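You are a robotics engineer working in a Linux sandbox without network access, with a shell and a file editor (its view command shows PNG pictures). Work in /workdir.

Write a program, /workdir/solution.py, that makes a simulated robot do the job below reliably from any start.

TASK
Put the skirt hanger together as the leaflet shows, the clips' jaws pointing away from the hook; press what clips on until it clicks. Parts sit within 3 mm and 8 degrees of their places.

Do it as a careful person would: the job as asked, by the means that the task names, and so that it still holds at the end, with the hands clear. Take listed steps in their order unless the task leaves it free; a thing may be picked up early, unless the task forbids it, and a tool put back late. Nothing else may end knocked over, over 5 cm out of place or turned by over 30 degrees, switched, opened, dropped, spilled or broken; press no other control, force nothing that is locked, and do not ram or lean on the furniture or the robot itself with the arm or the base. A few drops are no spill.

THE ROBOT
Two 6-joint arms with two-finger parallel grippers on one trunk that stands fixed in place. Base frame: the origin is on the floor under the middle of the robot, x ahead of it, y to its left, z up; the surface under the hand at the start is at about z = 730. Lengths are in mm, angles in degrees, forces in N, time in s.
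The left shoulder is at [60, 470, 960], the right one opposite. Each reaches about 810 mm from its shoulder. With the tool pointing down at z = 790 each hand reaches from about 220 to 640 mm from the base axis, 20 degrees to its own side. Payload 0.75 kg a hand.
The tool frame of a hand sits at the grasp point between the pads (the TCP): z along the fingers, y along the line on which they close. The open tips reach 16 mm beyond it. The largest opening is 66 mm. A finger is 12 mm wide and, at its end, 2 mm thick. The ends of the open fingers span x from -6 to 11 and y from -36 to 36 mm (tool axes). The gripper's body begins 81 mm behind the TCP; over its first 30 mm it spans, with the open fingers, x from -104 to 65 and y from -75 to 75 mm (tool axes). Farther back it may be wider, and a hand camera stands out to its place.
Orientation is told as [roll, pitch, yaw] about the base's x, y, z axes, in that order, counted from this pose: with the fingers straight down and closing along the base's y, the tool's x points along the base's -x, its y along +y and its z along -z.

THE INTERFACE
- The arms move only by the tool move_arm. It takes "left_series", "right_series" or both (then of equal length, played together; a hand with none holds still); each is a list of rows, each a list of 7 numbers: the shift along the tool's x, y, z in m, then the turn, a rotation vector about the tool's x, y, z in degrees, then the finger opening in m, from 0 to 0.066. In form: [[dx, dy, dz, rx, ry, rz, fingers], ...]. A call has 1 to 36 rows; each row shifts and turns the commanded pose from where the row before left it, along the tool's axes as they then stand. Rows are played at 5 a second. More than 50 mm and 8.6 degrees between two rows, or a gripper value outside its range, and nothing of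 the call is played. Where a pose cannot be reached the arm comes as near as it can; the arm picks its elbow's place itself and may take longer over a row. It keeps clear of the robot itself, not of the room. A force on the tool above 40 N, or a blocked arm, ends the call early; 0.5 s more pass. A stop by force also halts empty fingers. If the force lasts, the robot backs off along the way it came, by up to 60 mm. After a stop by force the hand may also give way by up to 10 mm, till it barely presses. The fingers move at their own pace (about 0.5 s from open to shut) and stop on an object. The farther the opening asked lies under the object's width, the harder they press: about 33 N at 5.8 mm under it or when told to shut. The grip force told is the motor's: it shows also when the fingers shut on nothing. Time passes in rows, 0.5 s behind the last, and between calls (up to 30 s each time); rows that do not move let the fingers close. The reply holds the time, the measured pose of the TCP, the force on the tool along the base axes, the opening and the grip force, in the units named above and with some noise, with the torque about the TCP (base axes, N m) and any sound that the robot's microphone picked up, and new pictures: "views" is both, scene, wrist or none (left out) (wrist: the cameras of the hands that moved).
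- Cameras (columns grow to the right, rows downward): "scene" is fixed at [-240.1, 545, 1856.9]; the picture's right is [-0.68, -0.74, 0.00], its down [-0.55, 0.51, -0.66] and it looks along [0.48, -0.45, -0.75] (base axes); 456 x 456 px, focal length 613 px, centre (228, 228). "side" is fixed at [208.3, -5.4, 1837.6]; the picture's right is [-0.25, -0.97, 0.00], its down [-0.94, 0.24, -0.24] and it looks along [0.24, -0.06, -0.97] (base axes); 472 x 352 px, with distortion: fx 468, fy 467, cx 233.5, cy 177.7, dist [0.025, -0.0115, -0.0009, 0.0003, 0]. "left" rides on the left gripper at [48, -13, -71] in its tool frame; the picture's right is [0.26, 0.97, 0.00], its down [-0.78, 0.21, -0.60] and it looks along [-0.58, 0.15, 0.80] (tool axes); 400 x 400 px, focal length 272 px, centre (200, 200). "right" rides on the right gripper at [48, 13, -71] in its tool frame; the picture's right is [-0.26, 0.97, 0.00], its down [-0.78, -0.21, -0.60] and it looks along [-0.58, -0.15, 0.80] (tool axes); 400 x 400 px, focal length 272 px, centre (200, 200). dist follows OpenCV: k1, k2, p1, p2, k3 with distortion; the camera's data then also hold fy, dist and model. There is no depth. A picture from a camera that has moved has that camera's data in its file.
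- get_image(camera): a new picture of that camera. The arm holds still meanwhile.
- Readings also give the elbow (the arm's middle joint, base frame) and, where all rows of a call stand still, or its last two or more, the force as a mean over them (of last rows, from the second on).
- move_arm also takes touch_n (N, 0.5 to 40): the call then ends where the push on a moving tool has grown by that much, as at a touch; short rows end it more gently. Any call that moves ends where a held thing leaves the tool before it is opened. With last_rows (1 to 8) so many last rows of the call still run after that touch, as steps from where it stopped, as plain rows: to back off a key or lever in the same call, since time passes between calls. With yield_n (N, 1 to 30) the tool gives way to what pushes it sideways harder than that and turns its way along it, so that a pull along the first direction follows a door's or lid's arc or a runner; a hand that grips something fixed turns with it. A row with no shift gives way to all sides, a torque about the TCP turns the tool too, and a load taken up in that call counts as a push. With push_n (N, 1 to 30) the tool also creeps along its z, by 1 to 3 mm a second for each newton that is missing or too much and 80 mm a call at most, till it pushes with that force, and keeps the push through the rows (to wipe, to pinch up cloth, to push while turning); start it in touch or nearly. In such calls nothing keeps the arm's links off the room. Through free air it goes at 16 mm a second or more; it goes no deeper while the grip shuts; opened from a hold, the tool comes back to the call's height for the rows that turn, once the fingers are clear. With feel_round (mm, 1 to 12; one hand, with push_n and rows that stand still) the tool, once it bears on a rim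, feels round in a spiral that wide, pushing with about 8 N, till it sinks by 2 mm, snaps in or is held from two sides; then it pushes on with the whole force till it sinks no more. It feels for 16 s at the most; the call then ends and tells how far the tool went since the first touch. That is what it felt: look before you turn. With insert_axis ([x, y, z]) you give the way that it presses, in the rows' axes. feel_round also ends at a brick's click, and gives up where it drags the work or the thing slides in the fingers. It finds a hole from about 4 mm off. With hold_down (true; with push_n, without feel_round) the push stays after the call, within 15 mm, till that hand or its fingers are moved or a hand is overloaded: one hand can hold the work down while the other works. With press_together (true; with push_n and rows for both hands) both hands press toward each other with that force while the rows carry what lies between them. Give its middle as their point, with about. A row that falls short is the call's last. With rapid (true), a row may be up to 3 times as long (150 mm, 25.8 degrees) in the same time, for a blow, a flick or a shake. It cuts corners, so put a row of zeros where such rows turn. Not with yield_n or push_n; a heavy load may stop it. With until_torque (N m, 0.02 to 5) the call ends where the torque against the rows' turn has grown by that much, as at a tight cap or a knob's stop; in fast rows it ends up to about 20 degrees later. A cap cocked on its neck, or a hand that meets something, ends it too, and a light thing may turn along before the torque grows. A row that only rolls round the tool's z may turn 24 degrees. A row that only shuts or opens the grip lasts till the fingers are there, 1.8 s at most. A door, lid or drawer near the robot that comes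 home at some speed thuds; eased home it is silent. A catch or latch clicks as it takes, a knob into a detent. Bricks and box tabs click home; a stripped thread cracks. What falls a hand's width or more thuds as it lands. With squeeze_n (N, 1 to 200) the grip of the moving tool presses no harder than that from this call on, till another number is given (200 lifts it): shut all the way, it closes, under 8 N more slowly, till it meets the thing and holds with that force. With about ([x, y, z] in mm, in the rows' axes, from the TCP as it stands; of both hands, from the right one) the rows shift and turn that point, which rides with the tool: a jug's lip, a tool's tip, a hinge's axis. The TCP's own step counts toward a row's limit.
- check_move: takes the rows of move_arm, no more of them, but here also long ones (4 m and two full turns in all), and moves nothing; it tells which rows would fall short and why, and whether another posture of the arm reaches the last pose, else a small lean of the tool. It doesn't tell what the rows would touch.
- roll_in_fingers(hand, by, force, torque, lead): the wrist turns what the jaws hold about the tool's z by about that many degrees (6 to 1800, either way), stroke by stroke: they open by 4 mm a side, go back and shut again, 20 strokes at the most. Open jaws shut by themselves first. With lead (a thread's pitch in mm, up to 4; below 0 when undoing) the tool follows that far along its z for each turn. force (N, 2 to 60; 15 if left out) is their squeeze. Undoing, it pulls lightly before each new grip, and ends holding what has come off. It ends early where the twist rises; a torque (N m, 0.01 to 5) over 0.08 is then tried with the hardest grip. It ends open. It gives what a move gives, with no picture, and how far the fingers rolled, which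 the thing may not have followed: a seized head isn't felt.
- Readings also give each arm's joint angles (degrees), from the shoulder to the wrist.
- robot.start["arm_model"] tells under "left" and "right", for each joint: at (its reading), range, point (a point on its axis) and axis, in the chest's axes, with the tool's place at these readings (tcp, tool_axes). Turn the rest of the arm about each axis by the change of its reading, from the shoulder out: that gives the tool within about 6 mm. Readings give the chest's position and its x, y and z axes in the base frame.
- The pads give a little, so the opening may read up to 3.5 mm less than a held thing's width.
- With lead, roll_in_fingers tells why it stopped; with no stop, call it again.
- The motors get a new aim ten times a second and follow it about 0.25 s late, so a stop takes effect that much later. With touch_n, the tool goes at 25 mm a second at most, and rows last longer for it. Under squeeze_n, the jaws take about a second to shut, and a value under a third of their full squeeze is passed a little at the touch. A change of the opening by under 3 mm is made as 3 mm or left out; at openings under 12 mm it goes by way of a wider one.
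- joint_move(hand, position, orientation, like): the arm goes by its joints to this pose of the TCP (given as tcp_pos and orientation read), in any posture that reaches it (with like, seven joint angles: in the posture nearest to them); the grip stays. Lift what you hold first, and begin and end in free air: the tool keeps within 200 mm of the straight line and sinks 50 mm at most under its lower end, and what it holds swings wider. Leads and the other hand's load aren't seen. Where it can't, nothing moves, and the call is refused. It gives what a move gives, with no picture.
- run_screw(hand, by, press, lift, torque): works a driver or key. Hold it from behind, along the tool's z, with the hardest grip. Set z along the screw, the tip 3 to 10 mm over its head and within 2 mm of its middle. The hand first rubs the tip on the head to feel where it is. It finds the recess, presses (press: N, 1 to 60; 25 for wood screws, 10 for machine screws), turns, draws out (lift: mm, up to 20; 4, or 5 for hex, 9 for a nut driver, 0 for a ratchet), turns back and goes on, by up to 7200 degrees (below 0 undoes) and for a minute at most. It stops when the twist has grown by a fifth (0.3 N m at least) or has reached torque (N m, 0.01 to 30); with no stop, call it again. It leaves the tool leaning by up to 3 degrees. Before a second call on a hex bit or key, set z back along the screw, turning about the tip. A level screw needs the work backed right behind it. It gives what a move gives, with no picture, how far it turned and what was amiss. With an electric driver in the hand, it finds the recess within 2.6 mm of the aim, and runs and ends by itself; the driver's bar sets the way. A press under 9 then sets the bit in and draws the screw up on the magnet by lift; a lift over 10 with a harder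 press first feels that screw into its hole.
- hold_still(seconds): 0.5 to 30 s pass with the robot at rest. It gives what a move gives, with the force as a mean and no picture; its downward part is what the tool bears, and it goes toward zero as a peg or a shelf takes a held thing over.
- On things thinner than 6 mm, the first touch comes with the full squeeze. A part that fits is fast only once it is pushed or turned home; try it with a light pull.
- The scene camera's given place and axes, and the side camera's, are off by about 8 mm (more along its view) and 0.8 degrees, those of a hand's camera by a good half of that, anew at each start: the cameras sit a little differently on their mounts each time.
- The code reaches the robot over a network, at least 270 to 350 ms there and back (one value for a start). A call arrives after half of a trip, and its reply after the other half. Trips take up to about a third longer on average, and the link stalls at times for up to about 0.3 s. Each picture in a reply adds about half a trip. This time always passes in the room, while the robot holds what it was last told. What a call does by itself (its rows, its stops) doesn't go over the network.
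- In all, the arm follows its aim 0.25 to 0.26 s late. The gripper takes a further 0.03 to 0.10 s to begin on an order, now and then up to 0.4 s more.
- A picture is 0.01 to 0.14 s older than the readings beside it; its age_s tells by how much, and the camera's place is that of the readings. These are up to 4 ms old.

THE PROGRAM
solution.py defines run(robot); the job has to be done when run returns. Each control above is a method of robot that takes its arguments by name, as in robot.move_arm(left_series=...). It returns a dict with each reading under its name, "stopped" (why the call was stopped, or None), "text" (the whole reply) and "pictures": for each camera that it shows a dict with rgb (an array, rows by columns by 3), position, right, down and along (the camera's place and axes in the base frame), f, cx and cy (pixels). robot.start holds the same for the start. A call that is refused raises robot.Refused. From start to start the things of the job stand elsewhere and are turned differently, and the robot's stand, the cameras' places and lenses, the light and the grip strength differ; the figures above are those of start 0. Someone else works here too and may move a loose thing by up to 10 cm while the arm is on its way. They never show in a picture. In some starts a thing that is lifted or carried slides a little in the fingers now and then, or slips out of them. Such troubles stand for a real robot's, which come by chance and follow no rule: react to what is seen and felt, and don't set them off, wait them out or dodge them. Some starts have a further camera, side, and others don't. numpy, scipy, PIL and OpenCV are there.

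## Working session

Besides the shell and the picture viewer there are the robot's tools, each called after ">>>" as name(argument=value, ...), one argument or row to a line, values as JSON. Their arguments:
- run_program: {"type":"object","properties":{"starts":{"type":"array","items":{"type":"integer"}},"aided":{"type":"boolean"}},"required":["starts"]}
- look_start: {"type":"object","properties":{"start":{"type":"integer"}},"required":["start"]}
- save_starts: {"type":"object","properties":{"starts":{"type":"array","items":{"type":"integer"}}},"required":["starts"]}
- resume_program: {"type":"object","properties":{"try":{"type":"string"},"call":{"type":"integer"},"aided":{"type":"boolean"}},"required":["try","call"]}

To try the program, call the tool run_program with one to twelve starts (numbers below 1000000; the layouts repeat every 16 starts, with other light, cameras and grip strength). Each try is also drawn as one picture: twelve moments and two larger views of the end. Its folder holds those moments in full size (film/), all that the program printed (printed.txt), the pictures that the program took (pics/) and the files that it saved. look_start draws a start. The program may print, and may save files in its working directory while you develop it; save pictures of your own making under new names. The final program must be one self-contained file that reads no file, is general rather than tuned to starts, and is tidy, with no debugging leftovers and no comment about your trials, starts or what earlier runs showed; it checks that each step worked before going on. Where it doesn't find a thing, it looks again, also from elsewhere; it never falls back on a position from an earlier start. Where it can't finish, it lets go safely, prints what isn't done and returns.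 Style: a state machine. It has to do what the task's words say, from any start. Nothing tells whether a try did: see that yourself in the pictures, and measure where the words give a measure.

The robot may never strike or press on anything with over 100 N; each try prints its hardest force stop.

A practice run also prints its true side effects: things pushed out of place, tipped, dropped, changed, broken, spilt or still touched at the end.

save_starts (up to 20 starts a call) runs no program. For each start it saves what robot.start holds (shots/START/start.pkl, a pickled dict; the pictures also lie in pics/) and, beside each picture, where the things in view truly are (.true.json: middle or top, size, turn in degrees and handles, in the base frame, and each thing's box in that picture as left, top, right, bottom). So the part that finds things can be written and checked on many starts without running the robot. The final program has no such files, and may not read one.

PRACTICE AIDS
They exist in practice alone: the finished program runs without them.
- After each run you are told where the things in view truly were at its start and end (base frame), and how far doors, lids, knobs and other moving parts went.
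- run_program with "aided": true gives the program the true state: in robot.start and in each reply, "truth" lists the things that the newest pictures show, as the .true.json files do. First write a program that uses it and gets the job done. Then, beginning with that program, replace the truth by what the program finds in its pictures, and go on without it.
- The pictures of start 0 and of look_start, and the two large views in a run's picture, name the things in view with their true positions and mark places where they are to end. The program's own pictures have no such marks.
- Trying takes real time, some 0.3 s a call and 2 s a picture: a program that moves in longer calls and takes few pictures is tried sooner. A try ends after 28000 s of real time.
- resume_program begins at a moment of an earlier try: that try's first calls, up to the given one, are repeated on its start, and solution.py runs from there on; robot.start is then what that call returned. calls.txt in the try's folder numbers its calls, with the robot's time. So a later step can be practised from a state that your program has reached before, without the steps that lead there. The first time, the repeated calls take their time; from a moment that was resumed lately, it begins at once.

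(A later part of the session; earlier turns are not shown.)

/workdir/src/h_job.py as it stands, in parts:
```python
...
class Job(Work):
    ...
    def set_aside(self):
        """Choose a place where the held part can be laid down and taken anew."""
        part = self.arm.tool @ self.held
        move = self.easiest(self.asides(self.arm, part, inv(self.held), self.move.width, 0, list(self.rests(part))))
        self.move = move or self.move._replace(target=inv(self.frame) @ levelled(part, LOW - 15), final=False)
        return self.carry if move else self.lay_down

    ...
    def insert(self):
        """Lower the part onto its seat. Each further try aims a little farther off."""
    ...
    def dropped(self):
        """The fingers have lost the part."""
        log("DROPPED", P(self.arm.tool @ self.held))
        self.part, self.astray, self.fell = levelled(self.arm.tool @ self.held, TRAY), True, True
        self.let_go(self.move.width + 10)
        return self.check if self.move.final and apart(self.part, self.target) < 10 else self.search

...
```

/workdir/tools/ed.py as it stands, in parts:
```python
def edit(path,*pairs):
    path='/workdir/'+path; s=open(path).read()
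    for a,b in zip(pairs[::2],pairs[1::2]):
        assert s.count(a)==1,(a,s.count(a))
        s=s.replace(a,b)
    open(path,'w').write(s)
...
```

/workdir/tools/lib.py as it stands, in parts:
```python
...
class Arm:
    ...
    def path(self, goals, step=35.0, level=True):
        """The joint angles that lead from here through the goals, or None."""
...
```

View /workdir/v/m.png

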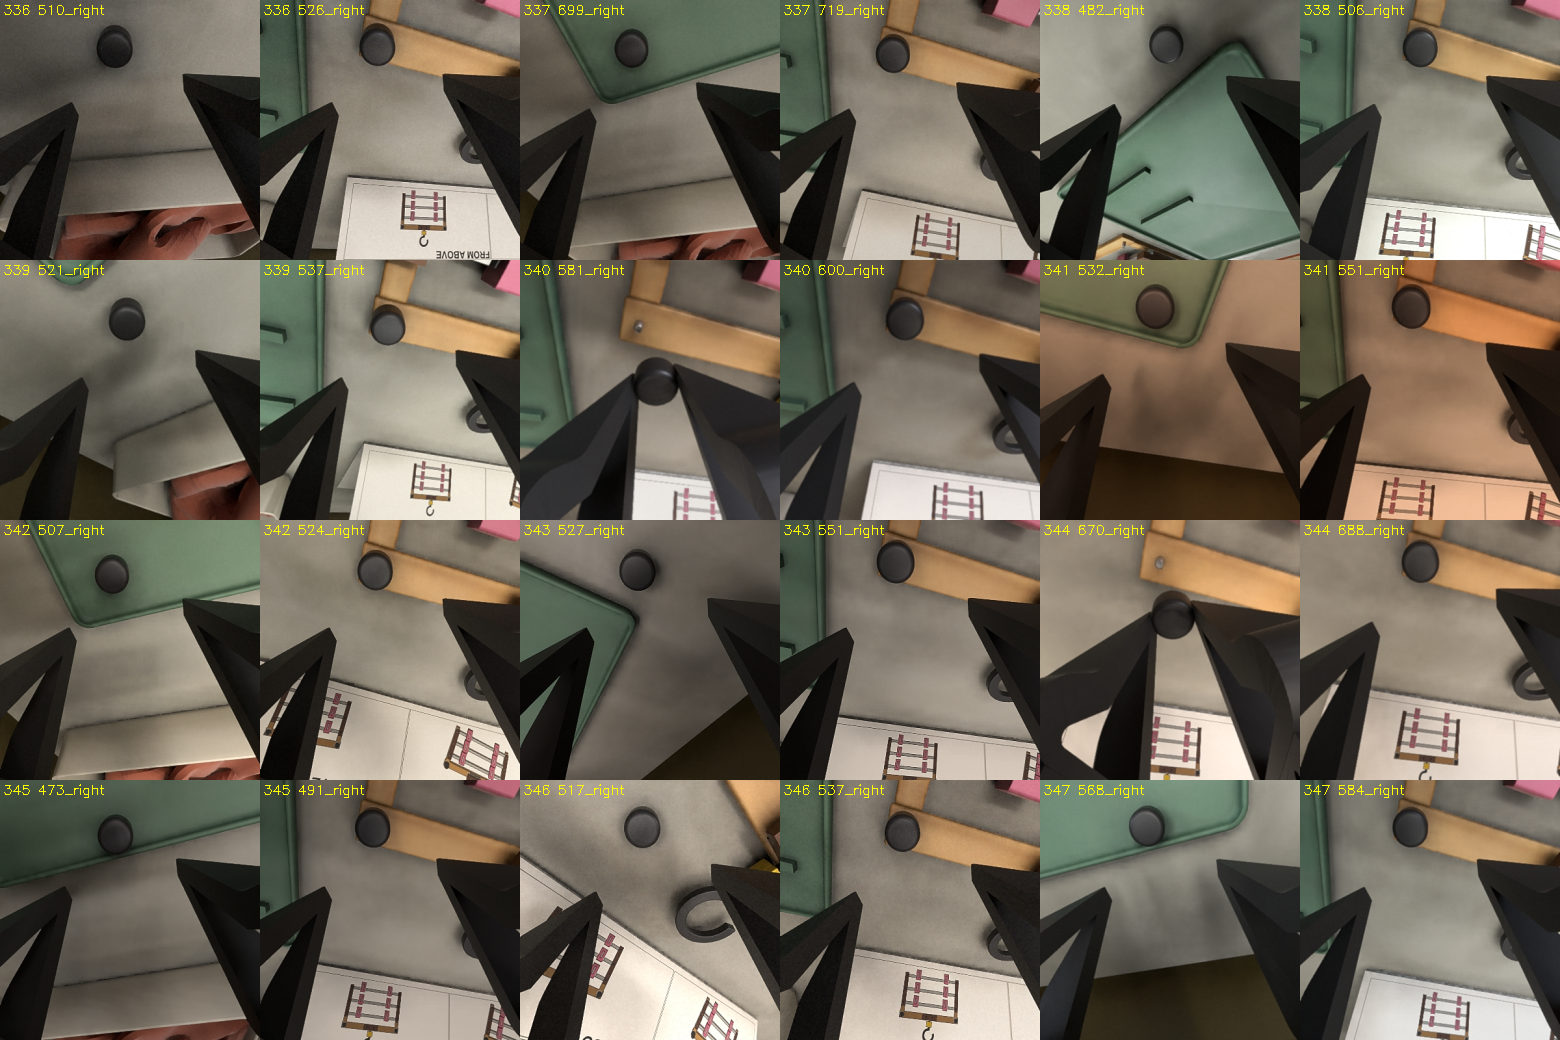

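```bash
cd /workdir && cat src/e_arm.py
```

```text
# ---------------------------------------------------------------------------- arms

JOINTS = [0, 1, 3, 4, 5, 6]
OPEN = 66.0
CLEAR = TABLE + 75  # the empty hand travels at this height
LOW = TABLE + 38  # what it carries stays above this height
TRUNK_FRONT = 184.0
HAND_HULL = np.array([(65, 0, -90), (12, 77, -90), (12, -77, -90), (-14, 77, -90), (-14, -77, -90), (-104, 20, -105),
                      (-104, -20, -105), (0, 45, 0), (0, -45, 0)])
TIP = np.array([3.8, 0.0, 15.7])


def pinch(point, yaw, lean=0.0):
    """The tool's pose that brings the middle of the fingers' ends to a point."""
    return pose(point, hand(yaw, lean)) @ pose(-TIP)


def drawn_back(tool, height):
    """The tool's pose so much higher, reached between the planes of its pads."""
    way = UP - tool[:3, 1] * tool[2, 1]
    return pose(way * height / way[2]) @ tool


def euler(angles):
    return rot((0, 0, angles[2])) @ rot((0, angles[1], 0)) @ rot((angles[0], 0, 0)) @ HAND_DOWN


def euler_of(R):
    R = R @ HAND_DOWN
    return np.degrees([np.arctan2(R[2, 1], R[2, 2]), -np.arcsin(R[2, 0]), np.arctan2(R[1, 0], R[0, 0])])


class Chain:
    """An arm's kinematics as its motors read it."""

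    def __init__(self, model, chest):
        self.at, self.limits = np.array(model["at"])[JOINTS], np.array(model["range"])[JOINTS]
        self.points = act(chest, np.array(model["point"])[JOINTS])
        self.axes = unit(np.array(model["axis"])[JOINTS]) @ chest[:3, :3].T
        u, _, v = np.linalg.svd(np.array(model["tool_axes"]).T)
        self.tool = chest @ pose(model["tcp"], u @ v)

    def forward(self, q, jacobian=False):
        """The tool's pose, and how it shifts (mm) and turns (degrees) per degree of each joint."""
        R, t, points, axes = np.eye(3), np.zeros(3), [], []
        for point, axis, angle in zip(self.points, self.axes, q - self.at):
            points.append(R @ point + t)
            axes.append(R @ axis)
            turn = rot(axes[-1] * angle)
            R, t = turn @ R, turn @ (t - points[-1]) + points[-1]
        T = pose(t, R) @ self.tool
        if not jacobian:
            return T
        return T, np.vstack([np.radians(np.cross(axes, T[:3, 3] - points)).T, np.transpose(axes)])

    def inverse(self, goal, q):
        """Joint angles near q that give the goal, or None."""
        scale = np.array([1, 1, 1, 3.5, 3.5, 3.5])
        for _ in range(25):
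            T, J = self.forward(q, True)
            miss = np.r_[goal[:3, 3] - T[:3, 3], rotvec(goal[:3, :3] @ T[:3, :3].T)] * scale
            if np.linalg.norm(miss) < 0.02:
                return q
            J = J * scale[:, None]
            step = np.linalg.solve(J.T @ J + 0.003 * np.eye(6), J.T @ miss)
            q = q + step * min(1, 25 / np.abs(step).max())
        return None

    def solve(self, goal):
        """Joint angles for the goal with the elbow up and the wrist unflipped, or None."""
        wrist = act(goal, (0, 0, -200)) - self.points[1]
        distance, across = np.linalg.norm(wrist), np.linalg.norm(wrist[:2])
        if not 230 < distance < 592:
            return None
        bend = np.degrees(np.arccos(distance / 606))
        slope = np.degrees(np.arctan2(wrist[2], across))
        bearing = np.degrees(np.arctan2(wrist[1], wrist[0]))
        q = np.array([bearing * self.axes[0, 2], 78.7 - slope - bend, 11.3 + 2 * bend, 0, 90 + slope - bend, 0])
        rest = rotvec(self.forward(q)[:3, :3].T @ goal[:3, :3])[2]
        q[5] = rest * np.sign(self.axes[5] @ self.tool[:3, 2])
        q = self.inverse(goal, q)
        if q is not None:
            q[5] = wrap(q[5])
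        return q

    def margin(self, q):
        """Degrees to the nearest joint limit, to a straight elbow or to a straight wrist."""
        return min((q - self.limits[:, 0]).min(), (self.limits[:, 1] - q).min(), q[2] - 33, q[4] - 8)


class Setback(Exception):
    """A move was stopped, or is out of reach."""


class Arm:
    """An arm that is commanded in true poses: it makes up for its readings' errors and for its joints' friction."""
    SLACK = np.array([0.27, 0.12, 0.22, 0.12, 0.1, 0.3])  # degrees of friction in an unloaded joint
    SAG = np.array([(0, 0, 0, 0, 0, 0), (0, 3.1, -0.9, 0, -1.6, 0), (0, 0, 1.8, 0, -1.3, 0), (0, 0, 0, 3, 0, 0),
                    (0, 0, 0, 0, 1.4, 0), (0, 0, 0, 0, 0, 0)])  # degrees per metre of the tool's levers
    GRAIN = np.array([0.04, 0.06, 0.08, 0.2, 0.2, 0.2])
    STIFFNESS = np.array([0.75, 4.0, 3.4, 0.18, 0.65, 0.18])  # N m per degree

    def __init__(self, robot, name):
        self.robot, self.name, start = robot, name, robot.start
        self.side = 1 if name == "left" else -1
        self.chain = Chain(start["arm_model"][name], pose(start["chest position"], np.array(start["chest axes"]).T))
        self.error = np.zeros(12)
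        self.drawn_mount = pose((48, -12.7 * self.side, -71.1),
                                rot((-31.18, -24.0, 72.42) if name == "left" else (-25.7, -33.39, 100.81)))
        self.mount, self.mount_fits = self.drawn_mount, []
        self.white = table_white(start["pictures"][name]["rgb"])
        self.opening, self.hang, self.heard = OPEN, None, ""
        self.berth, self.wall, self.leaflet = 380.0 * self.side, -np.inf, (np.inf, 0.0)
        self.more_sag, self.more_slack = np.zeros(6), np.zeros(6)
        self.read(start)
        self.command, self.commanded = self.q, self.measured

    def read(self, reply):
        self.reply = reply
        self.measured = pose(reply[self.name + "_tcp_pos"], euler(reply[self.name + "_orientation"]))
        q = np.array(reply[self.name + "_joint angles"])[JOINTS]
        exact = self.chain.inverse(self.measured, q)
        self.q = q if exact is None else exact
        self.width = reply[self.name + "_grip_width"]
        self.force = np.array(reply[self.name + "_ft_force"])
        self.heard += str(reply.get("heard", ""))

    def true_pose(self, q, error=None):
        error = self.error if error is None else error
        return pose(error[6:9]) @ self.chain.forward(q + error[:6])

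    def camera_pose(self, q, error=None):
        error = self.error if error is None else error
        return self.true_pose(q, error) @ pose(R=rot(error[9:])) @ self.mount

    @property
    def tool(self):
        return self.true_pose(self.q)

    @property
    def laden(self):
        return self.hang is not None

    def collides(self, tool, margin):
        """Tells whether the hand would meet the table, the wall on the right or the leaning leaflet."""
        x, y, z = act(tool, HAND_HULL).T
        return (z[:-2].min() < TABLE + 21 + margin or y.min() < self.wall + margin
                or ((x - 0.47 * (z - TABLE) > self.leaflet[0] - margin) & (y > self.leaflet[1])).any())

    def joints(self, goal, near=None, margin=1.5):
        """The readings at which the tool truly has the goal pose, or None if it is out of reach."""
        if self.collides(goal, 2 * margin):
            return None
        goal = pose(-self.error[6:9]) @ goal
        q = self.chain.solve(goal) if near is None else self.chain.inverse(goal, near + self.error[:6])
        if q is None or self.chain.margin(q - self.error[:6]) < margin:
            return None
        q = q - self.error[:6]
        x, _, z = act(self.chain.forward(q), HAND_HULL).T
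        return None if ((z < 930) & (x < TRUNK_FRONT + 2 * margin)).any() else q

    def line(self, begin, goal, step=35.0, level=False):
        """Joint angles along a straight line, one set a row, or None. If level, what is held does not tilt."""
        end = self.joints(goal)
        if end is None:
            return None
        origin = self.true_pose(begin)
        turn = np.abs(end - begin)[[0, 3, 4, 5]].sum()
        count = int(max(np.linalg.norm((goal - origin)[:3, 3]) / step, turn / 7.5)) + 1
        parts = np.arange(1, count + 1) / count
        axes = [self.true_pose(begin + f * (end - begin))[:3, :3] for f in parts]
        if level:
            swing = sum(yaw_of(b @ a.T) for a, b in zip([origin[:3, :3]] + axes, axes))
            swing += wrap(yaw_of(goal @ inv(origin)) - swing)
            rest = rotvec(origin[:3, :3].T @ rot(-UP * swing) @ goal[:3, :3])
            axes = [rot(UP * swing * f) @ origin[:3, :3] @ rot(rest * f) for f in parts]
        line = [begin]
        for f, R in zip(parts, axes):
            near = line[-1] if level else begin + f * (end - begin)
            q = self.joints(pose(origin[:3, 3] + f * (goal - origin)[:3, 3], R), near, 0)
            strays = q is None or np.abs(q - near).max() > 20
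            if strays and level:
                return None
            line.append(near if strays else q)
        return line[1:]

    def levers(self, q):
        """Each joint's lever, in metres, for a weight at the tool."""
        return -np.degrees(self.chain.forward(q, True)[1][2]) / 1000

    def aim(self, q, sense):
        """The command that brings the joints to q in a sense. Sag and friction both grow with the load."""
        sag = self.SAG @ self.levers(q)
        return q - sag - self.more_sag + sense * (self.SLACK + 0.5 * np.abs(sag) + self.more_slack)

    def aims(self, path):
        """The commands that make the joints follow a path despite their friction, and each joint's last sense."""
        aims, q, aim, sense = [], self.q, self.command, np.zeros(6)
        for goal in path:
            moves = np.abs(goal - q) > self.GRAIN
            sense = np.where(moves, np.sign(goal - q), sense)
            aim = np.where(sense == 0, aim, self.aim(goal, sense))
            q = np.where(moves, goal, q)
            aims.append(aim)
        return aims, sense

    def play(self, aims, rest=1, look=False, **options):
        """Send joint commands as rows, and then rest rows that stand still."""
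        commands = [self.command]
        for aim in aims:
            q = commands[-1]
            step = untwist(inv(self.chain.forward(q)) @ self.chain.forward(aim))
            parts = int(max(np.linalg.norm(step[:3]) / 45, np.linalg.norm(step[3:]) / 8)) + 1
            commands += [q + (aim - q) * (k + 1) / parts for k in range(parts)]
        commands = commands[1:] + commands[-1:] * rest
        while commands:
            batch, commands = commands[:36], commands[36:]
            self.send(batch, **options, **({"views": "wrist"} if look and not commands else {}))

    def send(self, commands, **options):
        """One call. The robot rounds each row, so the next one makes up for that."""
        rows, T = [], self.commanded
        for q in commands:
            step = untwist(inv(T) @ self.chain.forward(q))
            shift, turn = step[:3].round(1), step[3:].round(2)
            rows.append([*(shift / 1000).tolist(), *turn.tolist(), self.opening / 1000])
            T = T @ pose(shift, rot(turn))
        self.read(self.robot.move_arm(**{self.name + "_series": rows}, **options))
        self.command, self.commanded = commands[-1], T
        if self.reply["stopped"] or any("out of reach" in key for key in self.reply):
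            self.resume()
            raise Setback

    def resume(self):
        """Command the arm to where it is, so that its command is known."""
        aim = self.aim(self.q, 0)
        T = self.chain.forward(aim)
        position, angles = T[:3, 3].round(1), euler_of(T[:3, :3]).round(1)
        self.read(self.robot.joint_move(hand=self.name, position=position.tolist(), orientation=angles.tolist(),
                                        like=np.insert(aim, 2, 0).tolist()))
        self.command, self.commanded = aim, pose(position, euler(angles))

    def path(self, goals, step=35.0, level=True):
        """The joint angles that lead from here through the goals, or None."""
        path = [self.q]
        for goal in goals:
            line = self.line(path[-1], goal, step, level and self.laden)
            if line is None:
                return None
            path += line
        return path[1:]

    def go(self, *goals, step=35.0, free=True, level=True, **options):
        """Go through the goals. In free air, what the joints fall short by tells how they sag and rub."""
        path = self.path(goals, step, level)
        if path is None:
            raise Setback
        aims, sense = self.aims(path)
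        self.play(aims, **options)
        if free:
            miss = np.clip(self.q - path[-1], -1, 1) * np.abs(sense)
            self.more_sag = 0.9 * self.more_sag + 0.5 * miss
            self.more_slack = 0.7 * self.more_slack - 0.2 * sense * miss

    def is_at(self, goal, within):
        return np.linalg.norm((self.tool - goal)[:3, 3] * (1, 1, 0.8)) < within

    def settle(self, goal, within):
        """Go to a goal in free air, and again while the hand has come to rest too far off it."""
        for _ in range(3):
            self.go(goal, step=8)
            if self.is_at(goal, within):
                break

    def descend(self, goal, height):
        """Come down to the goal from so high above it."""
        for _ in range(3):
            self.settle(drawn_back(goal, height), 1.5)
            self.go(goal, step=6, free=False)
            if self.is_at(goal, 2):
                break
        if self.tool[2, 3] > goal[2, 3] + 3:
            raise Setback

    def in_reach(self, goal):
        """The goal, shifted toward the middle of the arm's reach as far as it has to be."""
        inward = unit((np.array([450, 350 * self.side, 0]) - goal[:3, 3]) * (1, 0.3, 0))
        goals = (pose(inward * shift) @ goal for shift in (0, 3, 7, 12, 20, 35, 60))
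        return next((T for T in goals if self.joints(T) is not None), goal)

    def lift(self, height, **options):
        """Draw the hand up, and once more if it has stayed too low."""
        rise = raised if self.laden else drawn_back
        start, goal = (self.in_reach(rise(self.tool, h)) for h in (min(11, height / 2), height))
        self.go(start, goal, step=6, **options)
        if self.tool[2, 3] < goal[2, 3] - 3:
            self.go(goal, step=6, **options)

    def bear_down(self, force):
        """Press straight down by so many newtons more, or less."""
        push, steps = self.levers(self.q) * force / self.STIFFNESS, int(abs(force) / 3) + 1
        self.play([self.command + push * (k + 1) / steps for k in range(steps)], 2)

    def grip(self, opening, **options):
        self.opening = float(np.clip(opening, 0, OPEN))
        self.play([], rest=3, **options)

    def grips(self, width):
        return width - 3.5 < self.width < width + 1.2

    def travel(self, goal, **options):
        """Go to the goal by the lowest way that is in reach and stays above everything on the table."""
        if goal is None:
            raise Setback
        here, lowest = self.tool, LOW + self.hang if self.laden else CLEAR
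        for level in lowest + np.arange(0, 121, 40):
            stops = [self.in_reach(raised(T, level - T[2, 3])) for T in (here, goal) if T[2, 3] < level - 2]
            way = [*(stops if apart(here, goal) > 15 else []), goal]
            if self.path(way):
                break
        self.go(*way, **options)

    def park(self):
        """Make way for the other arm."""
        goal = pose((300, 380 * self.side, 930), hand(-20 * self.side))
        if self.laden:
            goal = pose((380, self.berth, LOW + self.hang + 3), self.tool[:3, :3])
        if apart(self.tool, goal) > 25:
            self.travel(goal)

    def over(self, point, yaw, height, lean=0.0):
        """A pose in reach that points the fingers at a place from some way off, as upright as may be."""
        across = unit(np.cross(point - self.chain.points[1], UP))
        for tilt in (0, 10, 20, 30, -10, 40):
            R = rot(across * tilt) @ hand(yaw, lean)
            T = pose(point - R[:, 2] * height, R)
            if self.joints(T) is not None and self.joints(raised(T, max(0, CLEAR - T[2, 3]))) is not None:
                return T
        return None

    def bearing(self, point):
        """The yaw at which the hand is not twisted when it is over a point."""
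        return np.degrees(np.arctan2(*(point - self.chain.points[1])[1::-1]))

    def look(self):
        self.play([], look=True)

    def picture(self):
        if self.name not in self.reply.get("pictures", {}):
            self.look()
        return self.reply["pictures"][self.name]

    def view(self):
        """What the hand's camera sees now."""
        view = View(self.picture(), self.camera_pose(self.q), self.white)
        view.mask_fingers(self.tool, self.width)
        return view

    def find_mount(self):
        """Find how the camera sits on the hand, from the open fingers in its picture."""
        view, fingers = View(self.picture(), np.eye(4), self.white), finger_shape(self.width)

        def fit_from(shift):
            return view.fit(fingers, pose(shift) @ inv(self.drawn_mount), (3.2, 3.2, 6, 0.35, 0.35, 0.35), np.eye(4))

        fit = max((fit_from(UP * z) for z in (0, -12, 12)), key=lambda f: f.share)
        for _ in range(2):
            fit = max(fit_from((fit.pose @ self.drawn_mount)[:3, 3]), fit, key=lambda f: f.share)
        if fit.share > 0.75:
            self.mount_fits.append(untwist(fit.pose @ self.drawn_mount))
            self.mount = self.drawn_mount @ inv(twist(np.median(self.mount_fits, axis=0)))
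```

```bash
cd /workdir && cat tools/dev.py; cat tools/ed.py
```

```text
# ---- DEV
import builtins, pickle, traceback, base64, time as _time
LOGF=open('out.txt','w'); DATA=[]; VIEWS=[]; FITS=[]; SPY=[]; JOB=[]
def log(*a):
    builtins.print('#%d'%(SPY[0].n if SPY else 0),*[np.round(x,2) if isinstance(x,(np.ndarray,float,np.floating)) else [round(float(y),2) for y in x] if isinstance(x,list) and x and isinstance(x[0],float) else x for x in a],file=LOGF); LOGF.flush()
np.set_printoptions(suppress=True,linewidth=220,precision=2)
class Spy:
    def __init__(s,robot): s.r=robot; s.start=robot.start; s.Refused=robot.Refused; s.n=0; s.calls=[('start',{},robot.start)]; SPY[:]=[s]
    def __getattr__(s,k):
        def f(**kw):
            try: r=getattr(s.r,k)(**kw)
            except s.Refused as e:
                log('     REFUSED',k,e); raise
            s.n+=1; s.calls.append((k,kw,{a:b for a,b in r.items() if a!='pictures'}))
            extra={a:b for a,b in r.items() if not any(a.startswith(p) for p in('left_','right_','chest','time','text','pictures','truth','stopped')) and 'joints allow' not in a and 'stops so far' not in a}
            if r.get('stopped') or extra: log('     t=%s'%r.get('time'),k,'STOP' if r.get('stopped') else '',r.get('stopped') or '',extra)
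            return r
        return f
    def dump(s):
        pickle.dump((s.calls,DATA,VIEWS,FITS),open('log.pkl','wb'))
def truth(robot,name=None):
    for k,kw,r in reversed(robot.calls):
        if r.get('truth'):
            t=r['truth']; t=t['things'] if isinstance(t,dict) else t
            return [x for x in t if name is None or x['name'].endswith(name)]
    return []
def TRUE(name,T):
    t=truth(SPY[0],name)
    if not t: return ''
    t=min(t,key=lambda x:np.hypot(*(np.array(x['centre'][:2])-T[:2,3])))
    return 'true(%d %d %d y%d t%d)'%(*t['centre'][:2],t['foot_top_z'][0],t['yaw'],t['tilt'])
def REL(name,frame,part):
    fr=truth(SPY[0],'frame'); ps=truth(SPY[0],name)
    if not(fr and ps): return ''
    Tf=flat(*fr[0]['centre'][:2],730,fr[0]['yaw']); est=inv(frame)@part
    tr=min((inv(Tf)@flat(*p['centre'][:2],p['foot_top_z'][0],p['yaw']) for p in ps),key=lambda T:apart(T,est))
    return 'bias(%.1f %.1f %.1f y%.1f)'%(*(est-tr)[:3,3],wrap(yaw_of(est)-yaw_of(tr),180))
def P(T): return '(%.1f %.1f %.1f y%.1f t%.1f)'%(*T[:3,3],yaw_of(T),tilt_of(T))
_view=Arm.view
def _spy_view(self):
    v=_view(self); v.id=len(VIEWS)
    VIEWS.append(dict(n=SPY[0].n,arm=self.name,camera=v.camera,white=v.white,tool=self.tool,width=self.width,q=self.q,error=self.error,picture=self.reply['pictures'][self.name]))
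    return v
Arm.view=_spy_view
_fit=View.fit
def _spy_fit(self,shape,guess,sigma,pivot=None,others=()):
    f=_fit(self,shape,guess,sigma,pivot,others)
    if hasattr(self,'id'):
        nm=lambda s:([k for k in SHAPES if SHAPES[k] is s]+['mark'+k for k in MARKS if MARKS[k] is s]+['hanger%d'%JOB[0].done])[0]
        FITS.append(dict(view=self.id,shape=nm(shape),guess=guess,sigma=np.array(sigma),pivot=pivot,others=[(nm(s),T) for s,T in others],pose=f.pose,share=f.share,seen=f.seen))
    return f
View.fit=_spy_fit
def WHERE():
    import sys
    return ' '.join('%s:%d'%(f.name,f.lineno) for f in traceback.extract_tb(sys.exc_info()[2])[1:])
def HOVER(J):
    if not truth(SPY[0]): return ''
    J.arm.look(); return REL(J.name,J.frame,J.arm.tool@J.held)
class _Pickler(pickle.Pickler):
    def persistent_id(s,o):
        if o is SPY[0]: return 'robot'
        if isinstance(o,Plan): return 'plan'
        for c in (Move,Sighting,Touch,Arm,Chain,Shape):
            if o is c: return c.__name__
class _Unpickler(pickle.Unpickler):
    def persistent_load(s,k): return SPY[0] if k=='robot' else None if k=='plan' else globals()[k]
def mark(J,tag):
    keep=[a.reply for a in J.arms]
    for a in J.arms: a.reply={}
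    st={k:v for k,v in J.__dict__.items() if k not in('hanger','checkpoint','set_up','resume')}
    st['sightings']=[s._replace(view=None) for s in J.sightings]
    with open('mark_%s.pkl'%tag,'wb') as f: _Pickler(f).dump(st)
    for a,r in zip(J.arms,keep): a.reply=r
    log('MARK',tag,'t=',SPY[0].calls[-1][2].get('time'),'cpu %.0f'%_time.process_time())
STATE=None
def run(robot):
    robot=Spy(robot)
    try:
        if STATE:
            import io
            J=Job.__new__(Job); J.__dict__.update(robot=robot,fell=False,passing=None,on_tray=False); J.__dict__.update(_Unpickler(io.BytesIO(base64.b64decode(STATE))).load()); JOB[:]=[J]
            J.hanger=hanger_shape(J.done)
            for a in J.arms: a.read({**robot.start,'pictures':{}})
            J.set_up=J.choose; J.checkpoint=J.resume=J.search
        else:
            J=Job(robot); JOB[:]=[J]
        J.run()
    except Exception: log(traceback.format_exc())
    log('END',JOB[0].done,'t=',robot.calls[-1][2].get('time'),'cpu %.0f'%_time.process_time())
    robot.dump()
def edit(path,*pairs):
    path='/workdir/'+path; s=open(path).read()
    for a,b in zip(pairs[::2],pairs[1::2]):
        assert s.count(a)==1,(a,s.count(a))
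        s=s.replace(a,b)
    open(path,'w').write(s)
def between(path,a,b,new):
    path='/workdir/'+path; s=open(path).read(); i=s.index(a); j=s.index(b,i)
    open(path,'w').write(s[:i]+new+s[j:])
```

```bash
cd /workdir && python3 - <<'E'
import sys; sys.path.insert(0,'tools')
from ed import *
edit('src/h_job.py',
'''        """The fingers have lost the part."""
''','''        """The fingers have lost the part."""
        print(f"The {self.name} has slipped out of the fingers.")
''',
'''        """Choose a place where the held part can be laid down and taken anew."""
''','''        """Choose a place where the held part can be laid down and taken anew."""
        print(f"The {self.name} does not go on as it is held, and is laid aside.")
''')
E
tools/build.sh && echo ok
```

```text
ok
```

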